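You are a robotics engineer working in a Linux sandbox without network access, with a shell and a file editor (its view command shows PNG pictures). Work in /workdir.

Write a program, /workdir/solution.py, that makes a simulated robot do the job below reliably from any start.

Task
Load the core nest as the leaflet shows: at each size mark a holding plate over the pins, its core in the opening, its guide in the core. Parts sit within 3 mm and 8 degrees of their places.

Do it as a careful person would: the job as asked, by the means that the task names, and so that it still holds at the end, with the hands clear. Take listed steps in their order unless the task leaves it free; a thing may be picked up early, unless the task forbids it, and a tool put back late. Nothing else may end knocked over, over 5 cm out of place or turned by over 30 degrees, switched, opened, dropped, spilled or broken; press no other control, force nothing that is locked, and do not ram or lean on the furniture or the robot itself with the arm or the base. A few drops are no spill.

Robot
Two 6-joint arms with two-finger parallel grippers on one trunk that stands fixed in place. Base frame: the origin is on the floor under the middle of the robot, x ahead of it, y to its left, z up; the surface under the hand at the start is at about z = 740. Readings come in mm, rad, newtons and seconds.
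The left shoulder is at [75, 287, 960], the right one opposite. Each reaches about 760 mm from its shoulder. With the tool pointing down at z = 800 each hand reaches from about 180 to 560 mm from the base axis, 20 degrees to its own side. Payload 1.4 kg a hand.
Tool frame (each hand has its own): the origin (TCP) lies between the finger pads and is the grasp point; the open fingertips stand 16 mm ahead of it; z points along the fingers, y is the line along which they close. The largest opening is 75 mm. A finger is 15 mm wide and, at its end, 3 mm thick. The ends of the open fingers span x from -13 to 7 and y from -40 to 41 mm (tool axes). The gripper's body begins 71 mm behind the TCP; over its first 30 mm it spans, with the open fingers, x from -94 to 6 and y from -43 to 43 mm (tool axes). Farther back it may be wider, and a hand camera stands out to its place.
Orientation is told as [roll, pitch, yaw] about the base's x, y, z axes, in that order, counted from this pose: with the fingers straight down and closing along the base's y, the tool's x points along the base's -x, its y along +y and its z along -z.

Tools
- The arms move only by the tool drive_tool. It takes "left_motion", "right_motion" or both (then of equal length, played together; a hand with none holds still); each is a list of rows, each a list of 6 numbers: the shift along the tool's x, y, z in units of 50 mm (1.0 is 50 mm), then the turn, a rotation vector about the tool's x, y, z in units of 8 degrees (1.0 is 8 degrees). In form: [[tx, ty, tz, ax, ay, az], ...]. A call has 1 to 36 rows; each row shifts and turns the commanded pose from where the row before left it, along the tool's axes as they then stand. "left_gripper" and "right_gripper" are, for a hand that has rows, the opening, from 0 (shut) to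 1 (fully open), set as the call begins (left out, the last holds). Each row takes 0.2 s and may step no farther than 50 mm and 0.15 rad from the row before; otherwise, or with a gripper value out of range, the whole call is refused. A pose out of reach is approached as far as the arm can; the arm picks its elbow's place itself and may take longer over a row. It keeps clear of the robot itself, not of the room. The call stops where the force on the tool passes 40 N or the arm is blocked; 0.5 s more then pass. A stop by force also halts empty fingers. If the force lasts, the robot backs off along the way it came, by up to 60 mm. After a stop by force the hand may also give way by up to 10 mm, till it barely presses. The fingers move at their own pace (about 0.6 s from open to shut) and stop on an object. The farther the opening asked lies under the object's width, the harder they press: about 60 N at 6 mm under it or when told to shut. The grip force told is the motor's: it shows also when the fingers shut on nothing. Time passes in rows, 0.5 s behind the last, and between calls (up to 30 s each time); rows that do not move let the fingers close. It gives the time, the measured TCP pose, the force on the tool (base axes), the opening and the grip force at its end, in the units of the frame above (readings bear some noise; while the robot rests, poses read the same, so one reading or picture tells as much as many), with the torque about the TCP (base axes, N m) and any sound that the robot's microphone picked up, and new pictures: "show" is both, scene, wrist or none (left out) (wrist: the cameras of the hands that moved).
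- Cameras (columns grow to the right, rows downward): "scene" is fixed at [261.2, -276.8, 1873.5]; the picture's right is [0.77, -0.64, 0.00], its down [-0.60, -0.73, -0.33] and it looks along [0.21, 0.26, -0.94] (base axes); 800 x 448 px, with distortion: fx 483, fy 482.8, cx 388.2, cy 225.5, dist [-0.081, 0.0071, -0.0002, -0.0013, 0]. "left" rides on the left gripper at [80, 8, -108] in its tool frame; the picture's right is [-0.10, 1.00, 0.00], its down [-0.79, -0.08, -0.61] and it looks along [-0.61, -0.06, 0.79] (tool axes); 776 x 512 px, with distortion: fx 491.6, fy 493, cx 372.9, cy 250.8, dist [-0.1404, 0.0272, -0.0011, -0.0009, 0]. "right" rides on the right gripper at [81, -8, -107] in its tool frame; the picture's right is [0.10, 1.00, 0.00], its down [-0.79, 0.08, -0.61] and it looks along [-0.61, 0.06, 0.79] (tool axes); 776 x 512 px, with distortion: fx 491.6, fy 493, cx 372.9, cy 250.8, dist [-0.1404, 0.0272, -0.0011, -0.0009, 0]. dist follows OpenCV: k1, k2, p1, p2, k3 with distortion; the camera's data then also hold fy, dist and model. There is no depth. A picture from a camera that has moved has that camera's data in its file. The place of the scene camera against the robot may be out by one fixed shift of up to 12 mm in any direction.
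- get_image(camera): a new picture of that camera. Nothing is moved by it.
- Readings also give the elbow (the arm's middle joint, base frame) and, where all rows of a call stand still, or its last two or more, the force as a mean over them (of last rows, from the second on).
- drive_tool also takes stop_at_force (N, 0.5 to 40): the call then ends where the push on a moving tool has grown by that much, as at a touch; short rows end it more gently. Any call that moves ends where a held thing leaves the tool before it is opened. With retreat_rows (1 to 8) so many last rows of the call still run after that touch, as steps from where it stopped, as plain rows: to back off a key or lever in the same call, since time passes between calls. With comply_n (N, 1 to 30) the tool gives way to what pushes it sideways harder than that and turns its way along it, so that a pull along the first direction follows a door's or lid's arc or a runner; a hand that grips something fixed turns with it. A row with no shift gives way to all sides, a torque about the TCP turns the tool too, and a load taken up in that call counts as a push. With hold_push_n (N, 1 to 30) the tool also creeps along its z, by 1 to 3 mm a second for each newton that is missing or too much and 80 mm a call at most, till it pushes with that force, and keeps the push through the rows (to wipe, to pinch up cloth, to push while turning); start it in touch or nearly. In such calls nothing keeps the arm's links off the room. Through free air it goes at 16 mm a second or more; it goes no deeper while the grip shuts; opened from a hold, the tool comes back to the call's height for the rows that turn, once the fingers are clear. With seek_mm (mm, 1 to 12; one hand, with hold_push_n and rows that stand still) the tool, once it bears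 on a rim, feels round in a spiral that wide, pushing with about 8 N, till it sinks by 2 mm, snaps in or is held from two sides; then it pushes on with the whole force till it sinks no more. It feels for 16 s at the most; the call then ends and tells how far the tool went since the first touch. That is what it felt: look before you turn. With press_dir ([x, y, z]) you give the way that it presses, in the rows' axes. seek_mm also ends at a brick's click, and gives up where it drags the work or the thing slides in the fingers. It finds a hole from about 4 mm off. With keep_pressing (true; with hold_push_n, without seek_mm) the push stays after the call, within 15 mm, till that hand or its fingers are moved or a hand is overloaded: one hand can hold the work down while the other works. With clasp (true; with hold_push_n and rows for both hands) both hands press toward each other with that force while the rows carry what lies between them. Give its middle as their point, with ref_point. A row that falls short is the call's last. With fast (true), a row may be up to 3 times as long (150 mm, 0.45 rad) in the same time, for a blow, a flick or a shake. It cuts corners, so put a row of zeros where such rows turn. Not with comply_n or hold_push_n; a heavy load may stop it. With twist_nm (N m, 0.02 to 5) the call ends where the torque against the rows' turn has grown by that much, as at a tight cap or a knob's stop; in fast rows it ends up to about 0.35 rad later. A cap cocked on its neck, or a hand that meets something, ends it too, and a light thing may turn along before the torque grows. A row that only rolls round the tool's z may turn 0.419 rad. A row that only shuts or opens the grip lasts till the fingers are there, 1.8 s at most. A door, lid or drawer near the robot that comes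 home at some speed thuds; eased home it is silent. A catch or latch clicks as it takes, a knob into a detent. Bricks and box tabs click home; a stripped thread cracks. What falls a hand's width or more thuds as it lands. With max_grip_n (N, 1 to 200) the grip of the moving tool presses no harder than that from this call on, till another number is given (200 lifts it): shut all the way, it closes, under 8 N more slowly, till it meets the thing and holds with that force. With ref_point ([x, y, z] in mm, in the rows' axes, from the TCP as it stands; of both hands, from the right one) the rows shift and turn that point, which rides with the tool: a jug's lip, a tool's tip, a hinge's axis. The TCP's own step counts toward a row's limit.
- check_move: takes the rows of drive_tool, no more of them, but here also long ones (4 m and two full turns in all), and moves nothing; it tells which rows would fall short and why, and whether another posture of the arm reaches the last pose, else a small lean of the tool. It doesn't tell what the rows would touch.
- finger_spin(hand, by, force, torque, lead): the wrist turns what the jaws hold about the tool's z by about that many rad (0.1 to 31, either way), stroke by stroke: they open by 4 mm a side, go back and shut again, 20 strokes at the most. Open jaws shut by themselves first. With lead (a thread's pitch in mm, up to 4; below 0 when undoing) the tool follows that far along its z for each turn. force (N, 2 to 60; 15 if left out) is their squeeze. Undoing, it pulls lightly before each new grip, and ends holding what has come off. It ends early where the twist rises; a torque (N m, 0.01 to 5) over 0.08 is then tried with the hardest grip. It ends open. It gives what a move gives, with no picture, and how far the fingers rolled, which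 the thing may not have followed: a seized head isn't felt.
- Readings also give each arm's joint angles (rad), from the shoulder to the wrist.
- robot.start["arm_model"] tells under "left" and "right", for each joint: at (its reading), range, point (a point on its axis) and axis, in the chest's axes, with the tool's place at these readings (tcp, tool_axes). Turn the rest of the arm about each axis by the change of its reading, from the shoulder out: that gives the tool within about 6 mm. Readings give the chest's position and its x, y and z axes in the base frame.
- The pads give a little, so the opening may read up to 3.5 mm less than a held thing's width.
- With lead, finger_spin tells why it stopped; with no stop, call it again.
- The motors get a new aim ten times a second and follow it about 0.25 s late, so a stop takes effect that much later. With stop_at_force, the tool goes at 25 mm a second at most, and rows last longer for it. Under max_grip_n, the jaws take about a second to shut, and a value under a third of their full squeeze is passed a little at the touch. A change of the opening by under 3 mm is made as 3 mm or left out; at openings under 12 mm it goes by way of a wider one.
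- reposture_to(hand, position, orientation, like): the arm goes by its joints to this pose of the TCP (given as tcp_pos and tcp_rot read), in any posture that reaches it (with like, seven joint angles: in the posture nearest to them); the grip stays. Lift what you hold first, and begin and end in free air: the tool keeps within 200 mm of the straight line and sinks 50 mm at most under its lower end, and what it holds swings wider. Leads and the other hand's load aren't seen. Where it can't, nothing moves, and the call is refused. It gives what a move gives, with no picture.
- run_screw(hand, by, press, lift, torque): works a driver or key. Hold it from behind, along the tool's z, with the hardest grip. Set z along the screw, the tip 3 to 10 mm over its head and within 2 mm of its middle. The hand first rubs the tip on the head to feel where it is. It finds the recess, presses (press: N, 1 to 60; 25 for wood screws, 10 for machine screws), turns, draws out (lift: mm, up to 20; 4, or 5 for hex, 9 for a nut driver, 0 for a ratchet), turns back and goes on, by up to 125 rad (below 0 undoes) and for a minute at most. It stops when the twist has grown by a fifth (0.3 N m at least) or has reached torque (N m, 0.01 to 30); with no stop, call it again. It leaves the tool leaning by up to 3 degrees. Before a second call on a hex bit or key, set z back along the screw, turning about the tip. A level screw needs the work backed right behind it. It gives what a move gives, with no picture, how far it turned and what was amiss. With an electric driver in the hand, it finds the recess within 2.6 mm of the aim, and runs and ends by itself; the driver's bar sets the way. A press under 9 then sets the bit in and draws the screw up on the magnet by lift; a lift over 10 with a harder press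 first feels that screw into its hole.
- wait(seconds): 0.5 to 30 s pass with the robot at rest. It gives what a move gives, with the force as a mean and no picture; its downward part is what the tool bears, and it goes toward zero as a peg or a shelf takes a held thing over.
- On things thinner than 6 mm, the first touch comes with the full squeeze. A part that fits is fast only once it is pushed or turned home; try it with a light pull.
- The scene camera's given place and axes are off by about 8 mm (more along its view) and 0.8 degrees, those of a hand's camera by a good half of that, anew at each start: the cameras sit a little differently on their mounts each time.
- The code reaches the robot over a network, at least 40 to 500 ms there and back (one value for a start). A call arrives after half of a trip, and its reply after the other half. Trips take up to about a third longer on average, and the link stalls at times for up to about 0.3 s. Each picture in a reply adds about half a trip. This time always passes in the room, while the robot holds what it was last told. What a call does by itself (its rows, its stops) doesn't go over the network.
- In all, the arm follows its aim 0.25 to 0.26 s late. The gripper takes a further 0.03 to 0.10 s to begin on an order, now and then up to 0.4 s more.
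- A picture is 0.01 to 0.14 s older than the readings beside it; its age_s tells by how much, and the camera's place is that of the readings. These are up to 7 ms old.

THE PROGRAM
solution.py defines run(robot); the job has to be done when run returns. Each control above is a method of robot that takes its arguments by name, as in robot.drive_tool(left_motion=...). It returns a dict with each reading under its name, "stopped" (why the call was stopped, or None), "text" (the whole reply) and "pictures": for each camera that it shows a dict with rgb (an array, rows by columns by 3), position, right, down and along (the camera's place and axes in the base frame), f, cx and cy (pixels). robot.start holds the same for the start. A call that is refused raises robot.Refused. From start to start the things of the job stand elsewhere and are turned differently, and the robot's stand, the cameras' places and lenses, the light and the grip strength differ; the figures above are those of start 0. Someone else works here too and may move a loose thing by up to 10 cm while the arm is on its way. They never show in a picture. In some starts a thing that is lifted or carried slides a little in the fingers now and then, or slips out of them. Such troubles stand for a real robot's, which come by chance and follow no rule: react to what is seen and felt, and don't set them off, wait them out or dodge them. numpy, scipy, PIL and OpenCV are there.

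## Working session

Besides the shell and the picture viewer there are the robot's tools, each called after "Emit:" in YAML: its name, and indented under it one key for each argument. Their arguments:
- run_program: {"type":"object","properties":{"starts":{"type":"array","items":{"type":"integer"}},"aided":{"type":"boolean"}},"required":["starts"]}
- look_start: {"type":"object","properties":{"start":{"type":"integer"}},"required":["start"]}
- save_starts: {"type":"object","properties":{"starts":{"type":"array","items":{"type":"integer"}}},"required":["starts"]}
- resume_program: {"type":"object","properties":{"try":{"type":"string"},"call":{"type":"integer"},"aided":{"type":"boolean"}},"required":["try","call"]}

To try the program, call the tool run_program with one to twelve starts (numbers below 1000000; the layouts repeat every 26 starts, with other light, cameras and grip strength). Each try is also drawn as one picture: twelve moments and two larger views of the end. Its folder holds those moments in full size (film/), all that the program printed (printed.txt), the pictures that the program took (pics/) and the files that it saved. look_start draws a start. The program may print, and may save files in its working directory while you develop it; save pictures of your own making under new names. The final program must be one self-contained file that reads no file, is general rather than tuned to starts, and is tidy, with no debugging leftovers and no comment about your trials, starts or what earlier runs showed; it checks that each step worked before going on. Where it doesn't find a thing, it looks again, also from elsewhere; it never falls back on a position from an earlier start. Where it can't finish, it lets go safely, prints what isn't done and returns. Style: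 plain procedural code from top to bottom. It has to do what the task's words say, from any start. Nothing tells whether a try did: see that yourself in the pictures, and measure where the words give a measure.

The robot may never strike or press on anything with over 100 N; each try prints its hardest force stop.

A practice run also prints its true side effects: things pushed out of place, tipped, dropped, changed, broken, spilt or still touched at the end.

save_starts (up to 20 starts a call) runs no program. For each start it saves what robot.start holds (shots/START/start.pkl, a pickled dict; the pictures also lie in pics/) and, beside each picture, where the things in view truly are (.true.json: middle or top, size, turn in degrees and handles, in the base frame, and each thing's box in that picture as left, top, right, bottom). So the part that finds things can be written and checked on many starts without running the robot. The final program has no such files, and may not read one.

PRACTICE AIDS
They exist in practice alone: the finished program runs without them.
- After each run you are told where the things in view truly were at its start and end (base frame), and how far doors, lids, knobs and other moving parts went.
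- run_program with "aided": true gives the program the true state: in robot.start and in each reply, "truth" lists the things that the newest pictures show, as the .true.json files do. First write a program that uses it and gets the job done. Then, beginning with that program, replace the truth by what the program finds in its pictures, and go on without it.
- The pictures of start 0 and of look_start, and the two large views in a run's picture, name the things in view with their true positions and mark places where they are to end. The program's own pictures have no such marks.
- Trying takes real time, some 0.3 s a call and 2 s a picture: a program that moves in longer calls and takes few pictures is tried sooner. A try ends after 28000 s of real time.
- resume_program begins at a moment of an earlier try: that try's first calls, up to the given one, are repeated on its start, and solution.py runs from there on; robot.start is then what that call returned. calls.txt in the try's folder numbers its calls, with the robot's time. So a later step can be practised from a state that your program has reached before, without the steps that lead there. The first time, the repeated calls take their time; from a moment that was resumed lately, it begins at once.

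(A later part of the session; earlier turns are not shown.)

```bash
cd /workdir && wc -l src/*.py && cat src/a_geometry.py
```

```text
  348 src/a_geometry.py
  228 src/b_vision.py
  246 src/c_arm.py
  207 src/d_room.py
  192 src/e_find.py
  127 src/f_plan.py
  130 src/g_skills.py
   98 src/h_job.py
 1576 total
"""Loads the core nest: three holding plates, then their cores, then their guides.

The hand cameras do the measuring. Edge models of the nest and the parts are fitted to the
pictures; the nest serves to calibrate both arms, and a held part is steered onto its seat by
seeing the two in one picture. Lengths are in mm, angles in rad, poses are 4 x 4 matrices.
"""
from types import SimpleNamespace

import cv2
import numpy as np
from scipy.optimize import least_squares
from scipy.spatial.transform import Rotation

DEG = np.pi / 180
HANDS = ("left", "right")
SIZES = ("small", "medium", "large")
KINDS = ("plate", "core", "guide")
NEST = ("nest", 1)  # a thing's name is (kind, size)

# The nest's origin is the middle of its top, with x from the small mark to the large one.
# A part's origin is the middle of its underside; a plate's x runs through its pin holes.
NEST_TOP = 782.0
NEST_HEIGHT = 42.0
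STAND_HEIGHT = 28.0
PITCH = 126.0
PIN_X, PIN_HEIGHT = 42.0, 15.0
PLATE_RADIUS = 52.0
CORE_HALF = (21.0, 25.0, 29.0)
BORE = (10.85, 13.35, 15.85)
SLOT_END = (16.4, 19.9, 23.4)
FLANGE = (14.0, 16.5, 19.0)
PLAY = 0.38
STEM_RADIUS = 8.0
HEIGHT = {"plate": 10.0, "core": 26.0, "guide": 44.0}
FACE_Z = {"plate": 10.0, "core": 26.0, "guide": 24.0}  # the widest face that looks up
SEAT_Z = {"plate": 0.0, "core": 0.0, "guide": 6.0}
RIM_Z = {"plate": PIN_HEIGHT, "core": 10.0, "guide": 26.0}
WEIGHT = {"plate": (5.1, 4.5, 3.8), "core": (2.4, 3.3, 4.4), "guide": (0.2, 0.2, 0.3)}  # N
TURNS = {"plate": 2, "core": 4, "guide": 24}  # ways round in which a part fits

# The gripper, in the tool frame.
DOWN = np.diag([-1.0, 1.0, -1.0])
TIP = np.array([0.5, 0.0, 16.0])
FULL_OPENING = 75.0
FINGER_Z = (-58.0, -35.0, -8.0, 16.0)
FINGER_BACK = (-90.0, -60.0, -28.0, -6.0)
FINGER_THICKNESS = (28.0, 18.5, 7.0, 2.8)


# ---------------------------------------------------------------- poses

def pose(rotation=np.eye(3), position=(0, 0, 0)):
    T = np.eye(4)
    T[:3, :3], T[:3, 3] = rotation, position
    return T


def rot(vector):
    return cv2.Rodrigues(np.asarray(vector, float))[0]


def rotvec(R):
    return Rotation.from_matrix(R).as_rotvec()


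def inv(T):
    return pose(T[:3, :3].T, -T[:3, :3].T @ T[:3, 3])


def apply(T, points):
    return points @ T[:3, :3].T + T[:3, 3]


def shift(x=0.0, y=0.0, z=0.0):
    return pose(position=(x, y, z))


def flat(position, yaw=0.0):
    return pose(rot([0, 0, yaw]), position)


def twist(x):
    """The pose with the rotation vector x[:3] and the position x[3:]."""
    return pose(rot(x[:3]), x[3:6])


def untwist(T):
    return np.r_[rotvec(T[:3, :3]), T[:3, 3]]


def yaw_of(T):
    return np.arctan2(T[1, 0] - T[0, 1], T[0, 0] + T[1, 1])


def tilt_of(T):
    return np.arccos(np.clip(T[2, 2], -1, 1))


def upright(T):
    return flat(T[:3, 3], yaw_of(T))


def is_level(T):
    return tilt_of(T) < 4 * DEG


def is_toppled(T):
    return tilt_of(T) > 45 * DEG


def settled(T):
    """A measured pose, set level if it nearly is."""
    return upright(T) if is_level(T) else T


def turned(T, angle):
    return T @ flat((0, 0, 0), angle)


def lifted(T, height):
    return shift(z=height) @ T


def wrap(angle, period=2 * np.pi):
    return (angle + period / 2) % period - period / 2


def tool_axes(yaw, lean=0.0):
    """Fingers down, then leaning ahead, then turned about the vertical."""
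    return rot([0, 0, yaw]) @ rot([0, -lean, 0]) @ DOWN


def grid(*axes):
    return np.stack(np.meshgrid(*axes, indexing="ij"), -1).reshape(-1, len(axes)).astype(float)


# ---------------------------------------------------------------- shapes
# An edge point is a row: place (3), tangent (3), direction of the darker side (3, zero if
# unknown), and a flag for the middle of a yellow line.

def edge_rows(places, tangents, darker=0.0, yellow=0.0):
    rows = np.zeros((len(places), 10))
    rows[:, :3], rows[:, 3:6], rows[:, 6:9], rows[:, 9] = places, tangents, darker, yellow
    return rows


def level_curve(places, normals, z, darker, yellow=0.0):
    """Edge points from complex places and outward normals; darker is 1 outside, -1 inside."""
    outward = np.c_[normals.real, normals.imag, np.zeros(len(places))]
    return edge_rows(np.c_[places.real, places.imag, np.full(len(places), z)],
                     np.cross([0, 0, 1], outward), darker * outward, yellow)


def arc(radius, z, angles, darker=0, x=0.0):
    normals = np.exp(1j * np.asarray(angles))
    return level_curve(x + radius * normals, normals, z, darker)


def circle(radius, z, count, darker=0, x=0.0):
    return arc(radius, z, np.arange(count) * 2 * np.pi / count, darker, x)


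def rounded_square(half, radius, z, darker=0, x=0.0, yellow=0.0):
    along = np.linspace(-0.9, 0.9, 10) * (half - radius)
    corner = np.exp(1j * (np.arange(4) + 0.5) * np.pi / 8)
    quarters = 1j ** np.arange(4)[:, None]
    places = np.r_[half + 1j * along, (half - radius) * (1 + 1j) + radius * corner] * quarters
    normals = np.r_[np.ones(10), corner] * quarters
    return level_curve(x + places.ravel(), normals.ravel(), z, darker, yellow)


def line(start, end, count, darker=0.0):
    start, end = np.array(start, float), np.array(end, float)
    places = start + (np.arange(count)[:, None] + 0.5) / count * (end - start)
    return edge_rows(places, (end - start) / np.linalg.norm(end - start), darker)


def nest_edges(eye):
    edges = []
    for side in (-1, 1):  # the top's edges count where the camera sees no side face below them
        x, y = side * 186.3, side * 59.6
        if side * eye[1] < 50:
            edges.append(line((-186, y, -0.3), (186, y, -0.3), 40, (0, -side, 0)))
        if side * eye[0] < 150:
            edges.append(line((x, -58, -0.3), (x, 58, -0.3), 8, (-side, 0, 0)))
    for size in range(3):
        x = (size - 1) * PITCH
        edges.append(rounded_square(CORE_HALF[size] - 0.6, 7.8, 0.4, x=x, yellow=1))
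        for z, side in ((-4.6, 1), (-27.2, -1)):
            edges.append(line((x - 42, -60.8, z), (x + 42, -60.8, z), 7, (0, 0, side)))
            end = x + 42.4 * side
            edges.append(line((end, -60.8, -5), (end, -60.8, -27), 4, (side, 0, 0)))
    return edges


def plate_edges(size):
    half = CORE_HALF[size] + PLAY
    return [circle(PLATE_RADIUS, 10, 72, 1), rounded_square(half, 8.9, 10, -1),
            circle(4.3, 10, 10, -1, PIN_X), circle(4.3, 10, 10, -1, -PIN_X),
            circle(PLATE_RADIUS, 0, 48, -1)]


def flanks(centre, radius, eye, low, high, count):
    """The two lines in which a camera sees an upright cylinder end, by their complex normals."""
    toward = eye[0] + 1j * eye[1] - centre
    graze = np.arccos(min(1.0, radius / (abs(toward) + 1e-6)))
    normals = np.exp(1j * (np.angle(toward) + np.array([-graze, graze])))
    return [(normal, line((place.real, place.imag, low), (place.real, place.imag, high), count))
            for normal, place in zip(normals, centre + radius * normals)]


def core_edges(size, eye):
    half, teeth = CORE_HALF[size], np.arange(12) * 30 * DEG
    face = 26 if eye[2] > 13 else 0
    edges = [rounded_square(half, 8.5, face, 0 if sees_side(eye) else 1)]
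    if abs(eye[2] - face) > 0.12 * np.hypot(*eye[:2]):
        edges += [arc(BORE[size], face, np.r_[teeth - 0.1, teeth + 0.1], -1),
                  arc(SLOT_END[size], face, teeth + 15 * DEG, -1)]
        for side in (-1, 1):
            outward = np.exp(1j * (teeth + (15 + 7 * side) * DEG))
            edges.append(level_curve((SLOT_END[size] - 2) * outward, 1j * outward, face, -side))
    edges.append(rounded_square(half, 8.5, 26 - face, -1))
    if sees_side(eye):
        for corner in (1 + 1j) * 1j ** np.arange(4):
            edges += [flank for normal, flank in flanks((half - 8.5) * corner, 8.5, eye, 1, 25, 10)
                      if abs(np.angle(normal / corner)) < 45 * DEG]
    return edges


def guide_edges(size, eye):
    body, angles = BORE[size] - PLAY, np.arange(48) * 7.5 * DEG
    across = eye[0] * np.cos(angles) + eye[1] * np.sin(angles)

    def rim(radius, z, below, above):
        """A corner of the profile, between normals at these slopes, where it is an outline."""
        shows = [(across - radius) * np.cos(slope * DEG) + (eye[2] - z) * np.sin(slope * DEG) > 0
                 for slope in (below, above)]
        return arc(radius, z, angles[shows[0] != shows[1]])

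    edges = [rim(body - 2, 0, -90, -45), rim(body, 2, -45, 0), circle(FLANGE[size], 23.5, 48)]
    if sees_side(eye):
        edges += [rim(FLANGE[size], 20.3, -90, 0), rim(STEM_RADIUS, 42.5, 0, 45)[::2],
                  rim(6.5, 44, 45, 90)[::2]]
    else:
        far = np.arctan2(eye[1], eye[0]) + np.linspace(2.4, 3.9, 6)
        edges.append(arc(6.5, 44, angles[::2] if np.linalg.norm(eye) < 250 else far))
    return edges + [flank for _, flank in flanks(0, body, eye, 3, 19, 9)
                    + flanks(0, STEM_RADIUS, eye, 26, 42, 6)]


def sees_side(eye):
    return eye[2] - 20 < 0.6 * np.hypot(*eye[:2])


def edges_of(name, eye):
    """The edge points of a thing for a camera at eye, all in the thing's own frame."""
    kind, size = name
    if kind == "plate":
        return np.vstack(plate_edges(size))
    if kind == "core":
        return np.vstack(core_edges(size, eye))
    if kind == "guide":
        return np.vstack(guide_edges(size, eye))
    return np.vstack(nest_edges(eye))


def grip_width(name):
    kind, size = name
    wall = PLATE_RADIUS - CORE_HALF[size] - PLAY
    return {"plate": wall, "core": 2 * CORE_HALF[size], "guide": 2 * STEM_RADIUS}[kind]


def finger_edges(opening):
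    """The outline of the two fingers' ends as their own camera sees it."""
    edges = []
    for side in (-1, 1):
        y, inward = side * opening / 2, (0, -side, 0)
        edges += [line((6.8, y + side * 2.8, 15), (6.5, y + side * 6.6, -5), 12, inward),
                  line((6.2, y + side * 7.5, -10), (5.8, y + side * 16.1, -30), 10, inward),
                  line((6.5, y + side * 0.3, 16), (6.5, y + side * 1.5, 16), 4, (0, 0, -1)),
                  line((-7.0, y, 14), (-26.1, y, -10), 14, (0, side, 0)),
                  line((4.0, y, 16), (-4.7, y, 16), 4, (0, side, 0))]
    return np.vstack(edges)


def prism(outline_distance, z, low, high):
    vertical = np.maximum(low - z, z - high)
    inside = np.minimum(np.maximum(outline_distance, vertical), 0)
    return inside + np.hypot(np.maximum(outline_distance, 0), np.maximum(vertical, 0))


def box_distance(x, y, half_x, half_y, radius=0.0):
    return prism(np.abs(x) - half_x + radius, y, radius - half_y, half_y - radius) - radius


def distance_to(name, points):
    """The distance of points from a thing (negative inside), in the thing's own frame."""
    kind, size = name
    x, y, z = np.moveaxis(points, -1, 0)
    radial, half = np.hypot(x, y), CORE_HALF[size]
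    if kind == "plate":
        opening = box_distance(x, y, half + PLAY, half + PLAY, 8.9)
        return prism(np.maximum(radial - PLATE_RADIUS, -opening), z, 0, 10)
    if kind == "core":
        return prism(np.maximum(box_distance(x, y, half, half, 8.5), BORE[size] - radial), z, 0, 26)
    if kind == "guide":
        return np.min([prism(radial - BORE[size] + PLAY + np.clip(2 - z, 0, 2), z, 0, 20),
                       prism(radial - FLANGE[size], z, 20, 23.5),
                       prism(radial - STEM_RADIUS, z, 20, 43)], axis=0)
    pin = np.abs(np.abs(x) - PITCH * (np.abs(x) > PITCH / 2)) - PIN_X
    return np.min([prism(box_distance(x, y, 186.5, 60), z, -30, 0),
                   prism(box_distance(x, y, 214, 66), z, -NEST_HEIGHT, -30),
                   prism(np.hypot(pin, y) - 4, z, 0, PIN_HEIGHT)], axis=0)


def inside_gripper(points, opening, margin):
    x, y, z = np.moveaxis(points, -1, 0)
    beyond = np.abs(y) - opening / 2
    finger = ((z < 16 + margin) & (z > -58) & (x < 6.5 + margin) & (beyond > -margin)
              & (x > np.interp(z, FINGER_Z, FINGER_BACK) - margin)
              & (beyond < np.interp(z, FINGER_Z, FINGER_THICKNESS) + margin))
    return finger | ((z < -53) & (x < 9) & (x > -94) & (np.abs(y) < 70))


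def gripper_points(opening):
    """Points spread over the fingers, the body, the wrist and the camera."""
    z, across, out, side = grid(np.linspace(-58, 16, 16), np.linspace(0, 1, 5), (0, 1), (-1, 1)).T
    thickness = np.interp(z, FINGER_Z, FINGER_THICKNESS)
    fingers = np.c_[6.5 + across * (np.interp(z, FINGER_Z, FINGER_BACK) - 6.5),
                    side * (opening / 2 + out * thickness), z]
    half = max(45.0, opening / 2 + 28)
    body = grid(np.linspace(-94, 8, 6), np.linspace(-half, half, 7), (-60, -80, -100))
    wrist = grid((-85, -44, -3), (-40, 0, 40), (-130, -170, -210))
    camera = grid((30, 50, 68, 80, 94), (-20, 0, 20), (-120, -96))
    return np.vstack([fingers, body, wrist, camera])


def part_points(name):
    """Points spread over a part's outside."""
    kind, size = name
    if kind == "core":
        rings = [rounded_square(CORE_HALF[size], 8.5, z)[::2] for z in (0, 26)]
    elif kind == "plate":
        rings = [circle(PLATE_RADIUS, z, 24) for z in (0, 10)]
    else:
        rings = [circle(radius, z, 16) for radius, z in (
            (BORE[size] - 2, 0), (BORE[size], 2), (FLANGE[size], 22), (STEM_RADIUS, 44))]
    return np.vstack(rings)[:, :3]
```

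```bash
cd /workdir && cat src/g_skills.py
```

```text
# ---------------------------------------------------------------- taking and placing

LIGHT_PUSH, FIRM_PUSH = 15.0, 26.0  # how far the command lies below a part that bears on something


def draw_off(arm):
    move_to(arm, lifted(tool_pose(arm), 45))
    command_afresh(arm)


def release(job, arm):
    """Opens the fingers a little and draws them off upward."""
    job.things[arm.held], arm.held = tool_pose(arm) @ arm.in_hand, None
    relax(arm)
    set_fingers(arm, arm.opening + 10)
    draw_off(arm)


def poised(job, name, grasp, gap):
    """A grasp, raised in the plane of the jaws till its fingertips are this far over the part."""
    part = settled(job.things[name])
    T = part @ grasp
    up = np.array([0, 0, 1]) - T[2, 1] * T[:3, 1]
    tips = apply(T, np.array([[6.5, 0, TIP[2]], [-6.0, 0, TIP[2]]]))
    near = apply(part, part_points(name))[:, 2].max() - tips[:, 2].min()
    return shift(*up / up[2] * (min(near, 30) + gap)) @ T


def pick(job, name, plan):
    """Takes a part and lifts it. Tells whether it is in the hand."""
    arm, grasp = plan.arm, plan.grasp
    take_turn(job, arm)
    job.things[name] = plan.start
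    travel(job, arm, poised(job, name, grasp, 35), grip_width(name) + 14)
    for span, gap in ((20, 10), (4, 4)):
        if not see(job, look(arm), name, span):
            return False
        if np.linalg.norm(untwist(inv(plan.start) @ job.things[name])[:3]) > 25 * DEG:
            return False
        move_to(arm, poised(job, name, grasp, gap), 3.5)
    move_to(arm, settled(job.things[name]) @ grasp, 2.5)
    arm.in_hand = inv(tool_pose(arm)) @ job.things[name]
    arm.in_hand[1, 3] = inv(grasp)[1, 3]  # the fingers centre it
    set_fingers(arm, 0)
    if not is_holding(arm, name):
        lose(job, name)
        set_fingers(arm, max(arm.opening, grip_width(name)) + 10)
        draw_off(arm)
        return False
    arm.held = name
    move_to(arm, lifted(tool_pose(arm), 25), 8)
    see_held(job, arm, look(arm), {})
    return True


def drag(job, name, plan):
    """Draws a core over the table toward the robot."""
    arm = plan.arm
    take_turn(job, arm)
    travel(job, arm, lifted(upright(job.things[name]) @ plan.hook, 45), 0)
    if see(job, look(arm), name, 14):
        hook = upright(job.things[name]) @ plan.hook
        move_to(arm, lifted(hook, 14), 3)
        move_to(arm, hook)
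        arm.pressing = 6.0
        move_to(arm, shift(*plan.way) @ hook, pace=0.3)
        arm.pressing = 0.0
        relax(arm)
        job.things[name] = shift(*(tool_pose(arm) - hook)[:2, 3]) @ job.things[name]
        lose(job, name)
        draw_off(arm)


def set_down(job, arm, place):
    """Puts the held part on the table."""
    name = arm.held
    travel(job, arm, lifted(place @ inv(arm.in_hand), 20))
    see_held(job, arm, look(arm), {})
    move_to(arm, lifted(place @ inv(arm.in_hand), -6), pace=0.25)
    release(job, arm)
    job.things[name][:3, :3] = place[:3, :3]
    see(job, look(arm), name, 10)


def lower_onto(arm, seat, rim):
    """Steps the held part down, steering it till it is past the rim, then presses it home."""
    for _ in range(20):
        part = tool_pose(arm) @ arm.in_hand
        offset, height = (part - seat)[:2, 3], (part - seat)[2, 3]
        aside = np.linalg.norm(offset)
        if aside > 7 or height < rim - 5:
            break
        down = np.clip((FIRM_PUSH if aside < 1.5 else LIGHT_PUSH) - push_of(arm), -2, 2.5)
        turn = about(np.array([0, 0, 1]), part[:3, 3], 0.5 * yaw_of(inv(part) @ seat))
        nudge(arm, shift(*np.clip(-0.6 * offset, -1.5, 1.5), -down) @ turn)
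    if height >= rim - 5 or aside > 4:
        return False
    for push in (LIGHT_PUSH, FIRM_PUSH):
        height = (tool_pose(arm) @ arm.in_hand - seat)[2, 3]
        steps = int((height + push - push_of(arm)) / 2)
        if height > 2 and steps > 0:
            nudge(arm, shift(z=-2), steps)
    return True


def insert(job, arm, end):
    """Steers the held part onto its seat, seeing the two in one picture, and lets go."""
    name, below = arm.held, base_of(arm.held)
    rim = RIM_Z[name[0]] - SEAT_Z[name[0]]
    travel(job, arm, lifted(end @ inv(arm.in_hand), rim + 27))
    base, sighted = job.things[below], below == NEST
    for _ in range(5):
        for span, gap in ((16, 17), (5, 11)):
            view = look(arm)
            see_held(job, arm, view, {below: base})
            seen = refit(view, below, base, span, job.things)
            if seen is not None:
                base, sighted = seen, True
            seat = seat_on(job, name, base, job.things[name])
            move_to(arm, lifted(seat @ inv(arm.in_hand), rim + gap), 4)
        if not sighted:
            return lose(job, below)
        if lower_onto(arm, seat, rim):
            release(job, arm)
            if not see_seated(job, look(arm), name):
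                lose(job, name)
            return
        move_to(arm, lifted(tool_pose(arm), 28))
```

```bash
cd /workdir && cat src/h_job.py
```

```text
# ---------------------------------------------------------------- the job

PARTS = [(kind, size) for kind in KINDS for size in range(3)]
MOST_STEPS = 14  # for one part


def clear_hand(job, arm):
    """Gets a hand empty and clear after a step that went wrong."""
    name, arm.pressing = arm.held, 0.0
    if name and not is_holding(arm, name):
        job.things[name], arm.held = tool_pose(arm) @ arm.in_hand, None
        lose(job, name)
    if arm.upset:
        arm.upset = False
        command_afresh(arm)
        if not arm.held:
            draw_off(arm)
    if arm.held:
        spots = [(9 * tilt, spot) for tilt in (0, LYING[name[0]])
                 for spot in free_spots(job, name, tilt)]
        spot = easiest(job, arm, name, spots, inv(arm.in_hand))[1]
        if spot is not None:
            return set_down(job, arm, spot)
        move_to(arm, lifted(tool_pose(arm), -20), pace=0.25)
        release(job, arm)
        lose(job, name)


def attempt(job, step, *arguments):
    """Runs a step with both hands empty, and again after a mishap. Gives its result."""
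    for _ in range(3):
        try:
            for arm in job.arms:
                clear_hand(job, arm)
            return step(job, *arguments)
        except Mishap:
            continue
    return False


def advance(job, name):
    """Takes the next step toward seating a part."""
    if name not in job.things:
        if not survey(job, [name]):
            job.steps[name] += MOST_STEPS // 2
        return
    plan = choose_transfer(job, name, 36 * DEG)
    if plan is None and name[0] == "core" and is_level(job.things[name]):
        pull = plan_drag(job, name)
        if pull:
            return drag(job, name, pull)
    plan = plan or choose_transfer(job, name, 56 * DEG)
    if plan is None and is_toppled(job.things[name]):
        plan = plan_laying(job, name)
    if plan is None:
        lose(job, name)
    elif pick(job, name, plan):
        (insert if plan.seating else set_down)(job, plan.arm, plan.end)


def load(job):
    """Seats the parts in their order, as far as that can be done."""
    while True:
        due = [name for name in PARTS if name not in job.seated and base_of(name) in job.seated
               and job.steps[name] < MOST_STEPS]
        if not due:
            return
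        job.steps[due[0]] += 1
        attempt(job, advance, due[0])


def inspect(job, name):
    """Looks at a seated part from above. If it no longer shows on its seat, it counts as lost."""
    place = job.things[name][:3, 3]
    view = look_at(job, job.arms[int(place[1] < 0)], place, 240)
    if view and not see_seated(job, view, name):
        lose(job, name)


def run(robot):
    job = SimpleNamespace(arms=[make_arm(robot, hand) for hand in HANDS], working=None, things={},
                          last_places={}, seated={NEST}, steps=dict.fromkeys(PARTS, 0))
    if (all(attempt(job, calibrate_camera, arm) for arm in job.arms) and attempt(job, search_nest)
            and all(attempt(job, calibrate_arm, arm) for arm in job.arms)):
        attempt(job, survey, PARTS[3:])
        attempt(job, survey, PARTS[:3])
        load(job)
        for name in PARTS[6:]:
            if name in job.seated:
                attempt(job, inspect, name)
        load(job)
    if job.working:
        attempt(job, park, job.working)
    for kind, size in PARTS:
        if (kind, size) not in job.seated:
            print(f"Not done: the {SIZES[size]} {kind} is not seated.")
```

```bash
cd /workdir && cat src/b_vision.py && cat src/d_room.py
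```

```text
# ---------------------------------------------------------------- pictures

EDGE_CONTRAST = 0.035  # the weakest edge that counts, as a share of the picture's brightness
QUALITY = {"nest": 0.5, "plate": 0.56, "core": 0.6, "guide": 0.52}  # the least that counts as seen
RESTING = np.array([0.7 * DEG, 0.7 * DEG, 20 * DEG, 20, 20, 3])  # how far a fit may stray
SLANTED = np.array([1.5 * DEG, 1.5 * DEG, 1.5 * DEG, 8, 8, 8])
LOOSE = np.array([6 * DEG, 6 * DEG, 20 * DEG, 30, 30, 20])


def make_view(picture, tool, mount, opening):
    """A picture made ready for fitting, with the poses of its tool and its camera."""
    rgb = picture["rgb"].astype(np.float32)
    rgb = cv2.GaussianBlur(rgb / np.percentile(rgb[::4, ::4], 80), (0, 0), 0.8)
    yellow = cv2.GaussianBlur(rgb[..., 0] + rgb[..., 1] - 2 * rgb[..., 2], (0, 0), 0.7)
    yellow = cv2.morphologyEx(yellow, cv2.MORPH_TOPHAT, np.ones((13, 13), np.uint8))
    return SimpleNamespace(picture=picture, rgb=rgb, yellow=yellow, fields={}, tool=tool,
                           camera=tool @ mount, opening=opening)


def project(view, points):
    p = view.picture
    local = apply(inv(view.camera), points)
    depth = np.maximum(local[..., 2], 1e-3)
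    x, y = np.clip(local[..., 0] / depth, -1.5, 1.5), np.clip(local[..., 1] / depth, -1.5, 1.5)
    k1, k2, p1, p2, k3 = p["dist"]
    r2 = x * x + y * y
    scale = 1 + r2 * (k1 + r2 * (k2 + r2 * k3))
    return np.stack([p["cx"] + p["f"] * (x * scale + 2 * p1 * x * y + p2 * (r2 + 2 * x * x)),
                     p["cy"] + p["fy"] * (y * scale + p1 * (r2 + 2 * y * y) + 2 * p2 * x * y)], -1)


def on_plane(view, pixels, z):
    """Where the rays through these pixels meet the level z."""
    p = view.picture
    matrix = np.array([[p["f"], 0, p["cx"]], [0, p["fy"], p["cy"]], [0, 0, 1]])
    rays = cv2.undistortPoints(pixels.reshape(-1, 1, 2), matrix, np.array(p["dist"]))[:, 0]
    rays = np.c_[rays, np.ones(len(rays))] @ view.camera[:3, :3].T
    eye = view.camera[:3, 3]
    return eye + rays * ((z - eye[2]) / np.minimum(rays[:, 2:], -1e-3))


def sample(image, pixels):
    pixels = pixels.astype(np.float32)
    pieces = np.array_split(pixels, len(pixels) // 30000 + 1)
    return np.concatenate([cv2.remap(image, piece, None, cv2.INTER_LINEAR) for piece in pieces])


def in_frame(view, pixels, border=6):
    rows, columns = view.yellow.shape
    return ((pixels > border) & (pixels < (columns - border, rows - border))).all(-1)


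def visible_edges(view, name, T, things, most=1000):
    """The edge points of a thing at T that neither it, the gripper nor other things hide."""
    eye = view.camera[:3, 3]
    edges = edges_of(name, apply(inv(T), eye))
    edges = edges[::len(edges) // most + 1]
    if is_toppled(T):  # its faces are lit otherwise, so either side of an edge may be the darker
        edges[:, 6:9] = 0
    edges = edges[in_frame(view, project(view, apply(T, edges[:, :3])))]
    places = apply(T, edges[:, :3])[:, None]
    rays = eye - places
    length = np.linalg.norm(rays, axis=2, keepdims=True)
    near_eye = eye - rays / length * np.minimum(np.arange(60, 220, 2.0)[:, None], length)
    hidden = inside_gripper(apply(inv(view.tool), near_eye), view.opening, 1.2).any(1)
    near_place = places + rays / length * np.geomspace(1.5, 130, 36)[:, None]
    hidden |= (distance_to(name, apply(inv(T), near_place)) < -0.2).any(1)
    for other, where in things.items():
        if other != name and (other == NEST or np.linalg.norm(where[:3, 3] - T[:3, 3]) < 330):
            slack = -2.5 if other == NEST and name[0] != "nest" else 0.3
            hidden |= (distance_to(other, apply(inv(where), near_place)) < slack).any(1)
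    return edges[~hidden]


def image_normals(view, places, tangents):
    pixels = project(view, places)
    along = project(view, places + 0.05 * tangents) - pixels
    normals = np.stack([along[..., 1], -along[..., 0]], -1)
    return pixels, normals / (np.linalg.norm(normals, axis=-1, keepdims=True) + 1e-12)


def measure_edges(view, T, edges, reach):
    """For each edge point: its pixel, its normal, how far off an edge is, whether there is one."""
    places = apply(T, edges[:, :3])
    pixels, normals = image_normals(view, places, edges[:, 3:6] @ T[:3, :3].T)
    darker = project(view, places + 0.05 * edges[:, 6:9] @ T[:3, :3].T) - pixels
    darker = np.sign((darker * normals).sum(1))[:, None]
    steps = np.arange(-reach - 4, reach + 4.1, 0.5)
    across = pixels[:, None] + steps[:, None] * normals[:, None]
    along = (normals[:, ::-1] * (-1, 1))[:, None]
    colour = sum(sample(view.rgb, across + k * along) for k in (-1.5, 0, 1.5)) / 3
    change = colour[:, 5:-9] - colour[:, 9:-5]
    strength = np.sqrt((change ** 2).mean(2))
    strength *= darker * change.mean(2) > -0.5 * strength
    yellow = cv2.GaussianBlur(sample(view.yellow, across), (15, 1), 3.5)[:, 7:-7] / 4
    strength = np.where(edges[:, 9:] > 0, yellow, strength)
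    before, here, after = strength[:, :-2], strength[:, 1:-1], strength[:, 2:]
    peak = (here >= before) & (here > after) & (here > EDGE_CONTRAST) & (before * after > 0)
    offsets = steps[8:-8] + 0.25 * (before - after) / np.minimum(before - 2 * here + after, -1e-9)
    merit = np.log(np.clip(here, 1e-3, 6 * EDGE_CONTRAST)) - np.abs(steps[8:-8]) / reach
    best = np.arange(len(edges)), np.where(peak, merit, -np.inf).argmax(1)
    return pixels, normals, np.where(peak[best], offsets[best], 0), peak[best]


def fit_edges(view, edges, T, prior, spread, reaches):
    """Moves T till its edges lie on the picture's. Gives it and the share of edges that do."""
    stiffness = np.diag(1 / spread ** 2)
    for reach in reaches:
        pixels, normals, offsets, found = measure_edges(view, T, edges, reach)
        slopes = np.stack([((project(view, apply(T @ twist(d), edges[:, :3])) - pixels)
                            * normals).sum(1) * 1e4 for d in np.eye(6) * 1e-4], 1)
        strayed, step = untwist(inv(prior) @ T), np.zeros(6)
        for scale in np.array([1.0, 0.6, 0.4, 0.3, 0.25, 0.25]) * reach:
            weights = found / (1 + ((offsets - slopes @ step) / scale) ** 2) ** 2
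            weighted = slopes.T * weights / (0.3 * reach) ** 2
            step = np.linalg.solve(weighted @ slopes + stiffness,
                                   weighted @ offsets - stiffness @ strayed)
        T = T @ twist(step)
    return T, np.mean(found & (np.abs(offsets - slopes @ step) < 0.7))


def fit_thing(view, name, T, things, spread=RESTING, reach=8):
    """Fits a thing from the pose T on. Its support is the edges found less those missed."""
    prior, quality = T, 0.0
    if name[0] == "guide":  # it is round, so its yaw stays as it is
        spread = spread * (1, 1, 1e-3, 1, 1, 1)
    for reaches in ((reach, 0.6 * reach, 4), (3, 2, 2)):
        edges = visible_edges(view, name, T, things)
        if len(edges) >= 25:
            T, quality = fit_edges(view, edges, T, prior, spread, np.round(reaches))
    seen = quality >= QUALITY[name[0]] and quality * len(edges) >= (18 if name == NEST else 26)
    return SimpleNamespace(pose=T, quality=quality, count=len(edges), seen=seen,
                           support=(2 * quality - 1) * len(edges))


def fit_loose(view, name, T, things, spread, reach=8):
    """Fits a loose part. Only its pin holes tell a plate from one turned by a quarter."""
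    fits = [fit_thing(view, name, T, things, spread, reach=reach)]
    if name[0] == "plate" and fits[0].seen:
        fits.append(fit_thing(view, name, turned(fits[0].pose, 90 * DEG), things, spread, reach=4))
    return max(fits, key=lambda fit: fit.support)


def direction_field(view, yellow, blur):
    """For each pixel, the direction of the edges around it, as a vector of twice their angle."""
    if (yellow, blur) not in view.fields:
        image = view.yellow[..., None] / 4 if yellow else view.rgb
        dy, dx = np.gradient(image, axis=(0, 1))
        xx, xy, yy = (cv2.GaussianBlur(product.mean(2), (0, 0), 1.0)
                      for product in (dx * dx, dx * dy, dy * dy))
        field = np.dstack([xx - yy, 2 * xy]) / (xx + yy + (0.6 * EDGE_CONTRAST) ** 2)[..., None]
        field = cv2.GaussianBlur(field, (0, 0), blur)
        if blur > 3:  # in a wide search, a few strong edges must not outweigh many weak ones
            field /= np.hypot(np.linalg.norm(field, axis=2, keepdims=True), 0.07)
        view.fields[yellow, blur] = field
    return view.fields[yellow, blur]


def agreement(view, edges, T, shifts, blur):
    """How well the picture's edges agree with a thing's, for each shift of the pose T."""
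    places = apply(T, edges[:, :3]) + shifts[:, None]
    pixels, normals = image_normals(view, places, edges[:, 3:6] @ T[:3, :3].T)
    field = sample(direction_field(view, False, blur), pixels)
    if edges[:, 9].any():
        yellow = sample(direction_field(view, True, blur), pixels)
        field = np.where(edges[:, 9:] > 0, yellow, field / 3)
    nx, ny = normals[..., 0], normals[..., 1]
    return (field[..., 0] * (nx * nx - ny * ny) + field[..., 1] * 2 * nx * ny).mean(1)


def matches(view, name, poses, shifts, things, blur=2.0, most=120):
    """Each of these poses, shifted to where a thing agrees best with the picture; best first."""
    found = []
    for T in poses:
        edges = visible_edges(view, name, T, things, most)
        scores = agreement(view, edges, T, shifts, blur) if len(edges) >= 10 else np.full(1, -1.0)
        found.append((scores.max(), shift(*shifts[scores.argmax()]) @ T if len(scores) > 1 else T))
    return [T for _, T in sorted(found, key=lambda match: -match[0])]


def best_match(view, name, poses, shifts, things, blur=2.0):
    return matches(view, name, poses, shifts, things, blur)[0]


def level_shifts(span, step):
    steps = np.arange(-span, span + 0.1, step)
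    return grid(steps, steps, [0])


def likeness(view, name, places):
    """How much the picture at these places looks like the middle of a part's top face."""
    kind, size = name
    if kind == "plate":
        return agreement(view, circle(PLATE_RADIUS, 0, 20), pose(), places, 2.0)
    if kind == "guide":
        red, green, blue = sample(view.rgb, project(view, places)[:, None])[:, 0].T
        cream = (red > 0.98 * green) & (red < 1.4 * green) & (green > 1.05 * blue) & (red > 0.6)
        return cream * agreement(view, circle(FLANGE[size], 0, 20), pose(), places, 2.0)
    brightness = np.log(view.rgb.mean(2) + 0.05)
    bore, ring = (sample(brightness, project(view, places[:, None] + circle(radius, 0, 12)[:, :3]))
                  for radius in (0.65 * BORE[size], (SLOT_END[size] + CORE_HALF[size]) / 2))
    return np.percentile(ring, 20, axis=1) - np.percentile(bore, 80, axis=1)


def likely_spots(view, name, z, count):
    """The likeliest places for a part that stands on the level z."""
    height = FACE_Z[name[0]]
    rows, columns = (np.arange(0, n, 3) for n in view.yellow.shape)
    places = on_plane(view, grid(rows, columns)[:, ::-1].copy(), z + height)
    near = np.linalg.norm(places - view.camera[:3, 3], axis=1) < 620
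    scores = np.zeros(len(places), np.float32)
    if near.any():
        scores[near] = likeness(view, name, places[near])
    image = scores.reshape(len(rows), len(columns))
    peaks = np.flatnonzero((image == cv2.dilate(image, np.ones((9, 9)))) & (image > 0.1))
    return places[peaks[np.argsort(-scores[peaks])[:count]]] - (0, 0, height)


def fit_upright(view, name, place, things):
    """Fits a part that stands near this place, turned any way."""
    kind = name[0]
    yaws = [0.0] if kind == "guide" else np.arange(0, 2 * np.pi / TURNS[kind], 7.5 * DEG)
    others = {other: T for other, T in things.items()
              if other == NEST or np.linalg.norm(T[:2, 3] - place[:2]) > 15 or other[0] != kind}
    T = best_match(view, name, [flat(place, yaw) for yaw in yaws], level_shifts(4.5, 1.5), {})
    return fit_loose(view, name, T, others, RESTING, 6)


# ---------------------------------------------------------------- getting about

TABLE = NEST_TOP - NEST_HEIGHT
TRAVEL_LEVEL = TABLE + 56  # above the guides and the plates on their stand


def carried_points(arm, opening):
    """Points over the gripper and what it holds, in the tool frame."""
    points = [gripper_points(opening)]
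    if arm.held:
        points.append(apply(arm.in_hand, part_points(arm.held)))
    return np.vstack(points)


def clearance(job, points, spared=()):
    """How far these points stay from the robot, the leaflet, the wall and the known things."""
    gaps = [body_clearance(points) + 10]
    if NEST in job.things:
        ahead, aside, up = (points - job.things[NEST][:3, 3]).T
        gaps.append(np.maximum(105 + 0.4 * up - ahead, np.abs(aside - 75) - 270).min())
        gaps.append(570 - aside.max())
    gaps += [distance_to(name, apply(inv(T), points)).min()
             for name, T in job.things.items() if name not in spared]
    return min(gaps)


def straight(arm, start, end):
    """The joint angles along a straight line between two poses."""
    step = untwist(inv(start) @ end)
    count = int(np.linalg.norm(step[3:]) / 14) + 1
    return [joints_for(arm, start @ twist(step * share))
            for share in np.linspace(0, 1, count + 1)[1:]]


def move_to(arm, goal, within=np.inf, pace=0.4):
    """Moves the tool straight to a pose, and again till it is within this distance of it."""
    for _ in range(5):
        drive(arm, straight(arm, tool_pose(arm), goal), pace=pace)
        if np.linalg.norm(tool_pose(arm)[:3, 3] - goal[:3, 3]) < within:
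            return True
    return False


def travel(job, arm, goal, opening=None):
    """Brings the tool to a pose in free air, before or over whatever lies between."""
    start = tool_pose(arm)
    points = carried_points(arm, arm.opening if opening is None else max(opening, arm.opening))
    for level, detour in grid(TRAVEL_LEVEL + np.arange(0, 160, 15), (0, 50, 100)):
        first, last = (lifted(T, max(0, level - apply(T, points)[:, 2].min()))
                       for T in (start, goal))
        corners = [joints_for(arm, first), joints_for(arm, last)]
        middle = shift(x=-detour) @ tool_pose(arm, np.mean(corners, 0))
        if detour and np.isfinite(strain(arm, middle)):
            corners.insert(1, joints_for(arm, middle))
        across = np.vstack([np.linspace(a, b, 15) for a, b in zip(corners, corners[1:])])
        swept = np.vstack([apply(tool_pose(arm, joints), points) for joints in across[1:-1]])
        if swept[:, 2].min() > TRAVEL_LEVEL - 3 and clearance(job, swept, [arm.held]) > 18:
            break
    drive(arm, straight(arm, start, first) + corners[1:] + straight(arm, last, goal), opening)


def park(job, arm):
    """Puts a hand high up at its own side, and has the other hand keep off that place."""
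    middle, aside = (job.things[NEST][1, 3], 450) if NEST in job.things else (0, 380)
    place = np.array([270, middle + np.sign(arm.points[0, 1]) * aside, 960])
    job.arms[arm.hand == "left"].keep_off = place[:2]
    travel(job, arm, pose(DOWN, place))


def take_turn(job, arm):
    """Moves the other arm out of the way."""
    if job.working not in (None, arm):
        park(job, job.working)
    job.working = arm


def look(arm):
    """What the hand's camera sees once the arm has come to rest."""
    for _ in range(6):
        before = tool_pose(arm)
        take_readings(arm, arm.robot.wait(seconds=0.5))
        if np.linalg.norm((tool_pose(arm) - before)[:3, 3]) < 0.4:
            break
    picture = arm.robot.get_image(camera=arm.hand)["pictures"][arm.hand]
    return make_view(picture, tool_pose(arm), arm.mount, arm.opening)


def lookout(job, arm, place, distance, yaw, lean):
    """The pose from which the camera sees a place past the fingers, if the arm can get there."""
    axes = tool_axes(yaw, lean)
    T = pose(axes, place - axes @ (arm.mount[:3, 3] + distance * np.array([-0.44, 0, 0.9])))
    points = apply(T, SHUT_GRIPPER)
    clear = points[:, 2].min() > TRAVEL_LEVEL + 20 and clearance(job, points) > 25
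    return T if clear and np.isfinite(strain(arm, T)) else None


def look_at(job, arm, place, distance, turn=0.0):
    """Takes a picture of a place from as steeply above as the arm can; None if it cannot."""
    toward = place - arm.points[0]
    for lean in np.array([0, 8, -8, 16, -16, 24, 32, 40]) * DEG:
        T = lookout(job, arm, place, distance, np.arctan2(toward[1], toward[0]) + turn, lean)
        if T is not None:
            take_turn(job, arm)
            travel(job, arm, T, 0)
            return look(arm)
    return None


# ---------------------------------------------------------------- calibration

ERROR_SPREAD = np.r_[40, 40, 6, 8 * DEG, [2.5 * DEG] * 4, [3 * DEG] * 3, [6] * 3]
SIGHTING_SPREAD = np.r_[[0.25 * DEG] * 3, [0.8] * 3]


def find_fingers(arm, picture):
    """Where the camera truly sits, judged by the open fingers, and how well they fit."""
    view, edges = make_view(picture, pose(), arm.mount, FULL_OPENING), finger_edges(FULL_OPENING)
    pixels, normals = image_normals(view, edges[:, :3], edges[:, 3:6])
    darker = project(view, edges[:, :3] + 0.05 * edges[:, 6:9]) - pixels
    inward = 3 * normals * np.sign((darker * normals).sum(1, keepdims=True))
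    shifts = grid(*[np.arange(-16, 16.1, 1.25)] * 3)
    pixels = project(view, edges[:, :3] + shifts[:, None])
    brightness = np.log(view.rgb.max(2) + 0.04)
    contrast = sample(brightness, pixels - inward) - sample(brightness, pixels + inward)
    T = shift(*shifts[np.clip(contrast, -0.3, 0.3).mean(1).argmax()])
    T, quality = fit_edges(view, edges, T, T, np.array([1e-4] * 3 + [3] * 3), (4, 3, 2))
    return inv(T) @ arm.mount, quality


def calibrate_camera(job, arm):
    """Parks the arm and fixes its camera's place by the better of two pictures."""
    pictures = [arm.robot.start["pictures"][arm.hand]]
    command_afresh(arm)
    park(job, arm)
    pictures.append(look(arm).picture)
    arm.mount = max((find_fingers(arm, picture) for picture in pictures), key=lambda f: f[1])[0]
    return True


def find_nest(view, near, span):
    """Fits the nest within this span of a pose; None if it is not there."""
    turns = [turned(near, yaw) for yaw in np.arange(-15, 16, 3) * DEG]
    T = best_match(view, NEST, turns, level_shifts(span, 5), {}, blur=4.0)
    fit = fit_thing(view, NEST, T, {}, LOOSE, reach=18)
    fit = fit_thing(view, NEST, fit.pose, {}, LOOSE, reach=5)
    return fit.pose if fit.quality > 0.55 and fit.count > 70 else None


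def add_sighting(job, arm, view, seen):
    """Refits the arm's errors to its sightings of the nest, and drops those that disagree."""
    def gaps(errors):
        return [untwist(inv(job.things[NEST]) @ tool_pose(arm, joints, errors) @ nest)
                for joints, nest in arm.sightings] / SIGHTING_SPREAD

    def misfit(errors):
        return np.r_[gaps(errors).ravel(), errors / ERROR_SPREAD]

    arm.sightings.append((arm.joints, inv(view.tool) @ seen))
    while True:
        arm.errors = least_squares(misfit, arm.errors, x_scale=ERROR_SPREAD, loss="soft_l1").x
        distances = np.linalg.norm(gaps(arm.errors), axis=1)
        if len(distances) < 5 or distances.max() < 8:
            return
        del arm.sightings[distances.argmax()]


def search_nest(job):
    """Looks over the middle of the table till the nest is found."""
    for x, y in ((510, 0), (510, 150), (510, -150), (420, 60), (600, -60), (510, 300), (510, -300)):
        for arm in sorted(job.arms, key=lambda arm: abs(arm.points[0, 1] - y)):
            place = np.array([x, y, NEST_TOP])
            view = look_at(job, arm, place, 330, np.arctan2(arm.points[0, 1] - y, 700))
            seen = view and find_nest(view, flat(place, -90 * DEG), 130)
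            if seen is not None:
                job.things[NEST] = flat((*seen[:2, 3], NEST_TOP), yaw_of(seen))
                for each in job.arms:
                    park(job, each)
                job.working = None
                return True
    return False


def calibrate_arm(job, arm):
    """Views the nest from postures that differ widely, and so learns the arm's errors."""
    nest = job.things[NEST]
    toward = nest[:3, 3] - arm.points[0]
    facing = np.arctan2(toward[1], toward[0]) / 2
    poses = [lookout(job, arm, apply(nest, np.array([x, 0, 0])), distance, facing + turn, lean)
             for x, distance, turn, lean in grid((-50, 50), (320, 250, 190),
                                                 (0, -35 * DEG, 35 * DEG), (0, 0.2, 0.4, 0.55))]
    poses = [T for T in poses if T is not None]
    postures = np.array([joints_for(arm, T) for T in poses]) * (1, 1, 1, 1, 1, 0.5)
    novelty = np.full(len(poses), np.inf)
    take_turn(job, arm)
    for _ in range(min(12, len(poses))):
        chosen = novelty.argmax()
        novelty = np.minimum(novelty, np.linalg.norm(postures - postures[chosen], axis=1))
        travel(job, arm, poses[chosen], 0)
        view = look(arm)
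        seen = find_nest(view, nest, 25 if arm.sightings else 75)
        if seen is not None:
            add_sighting(job, arm, view, seen)
        if len(arm.sightings) >= 6:
            break
    return len(arm.sightings) >= 3
```

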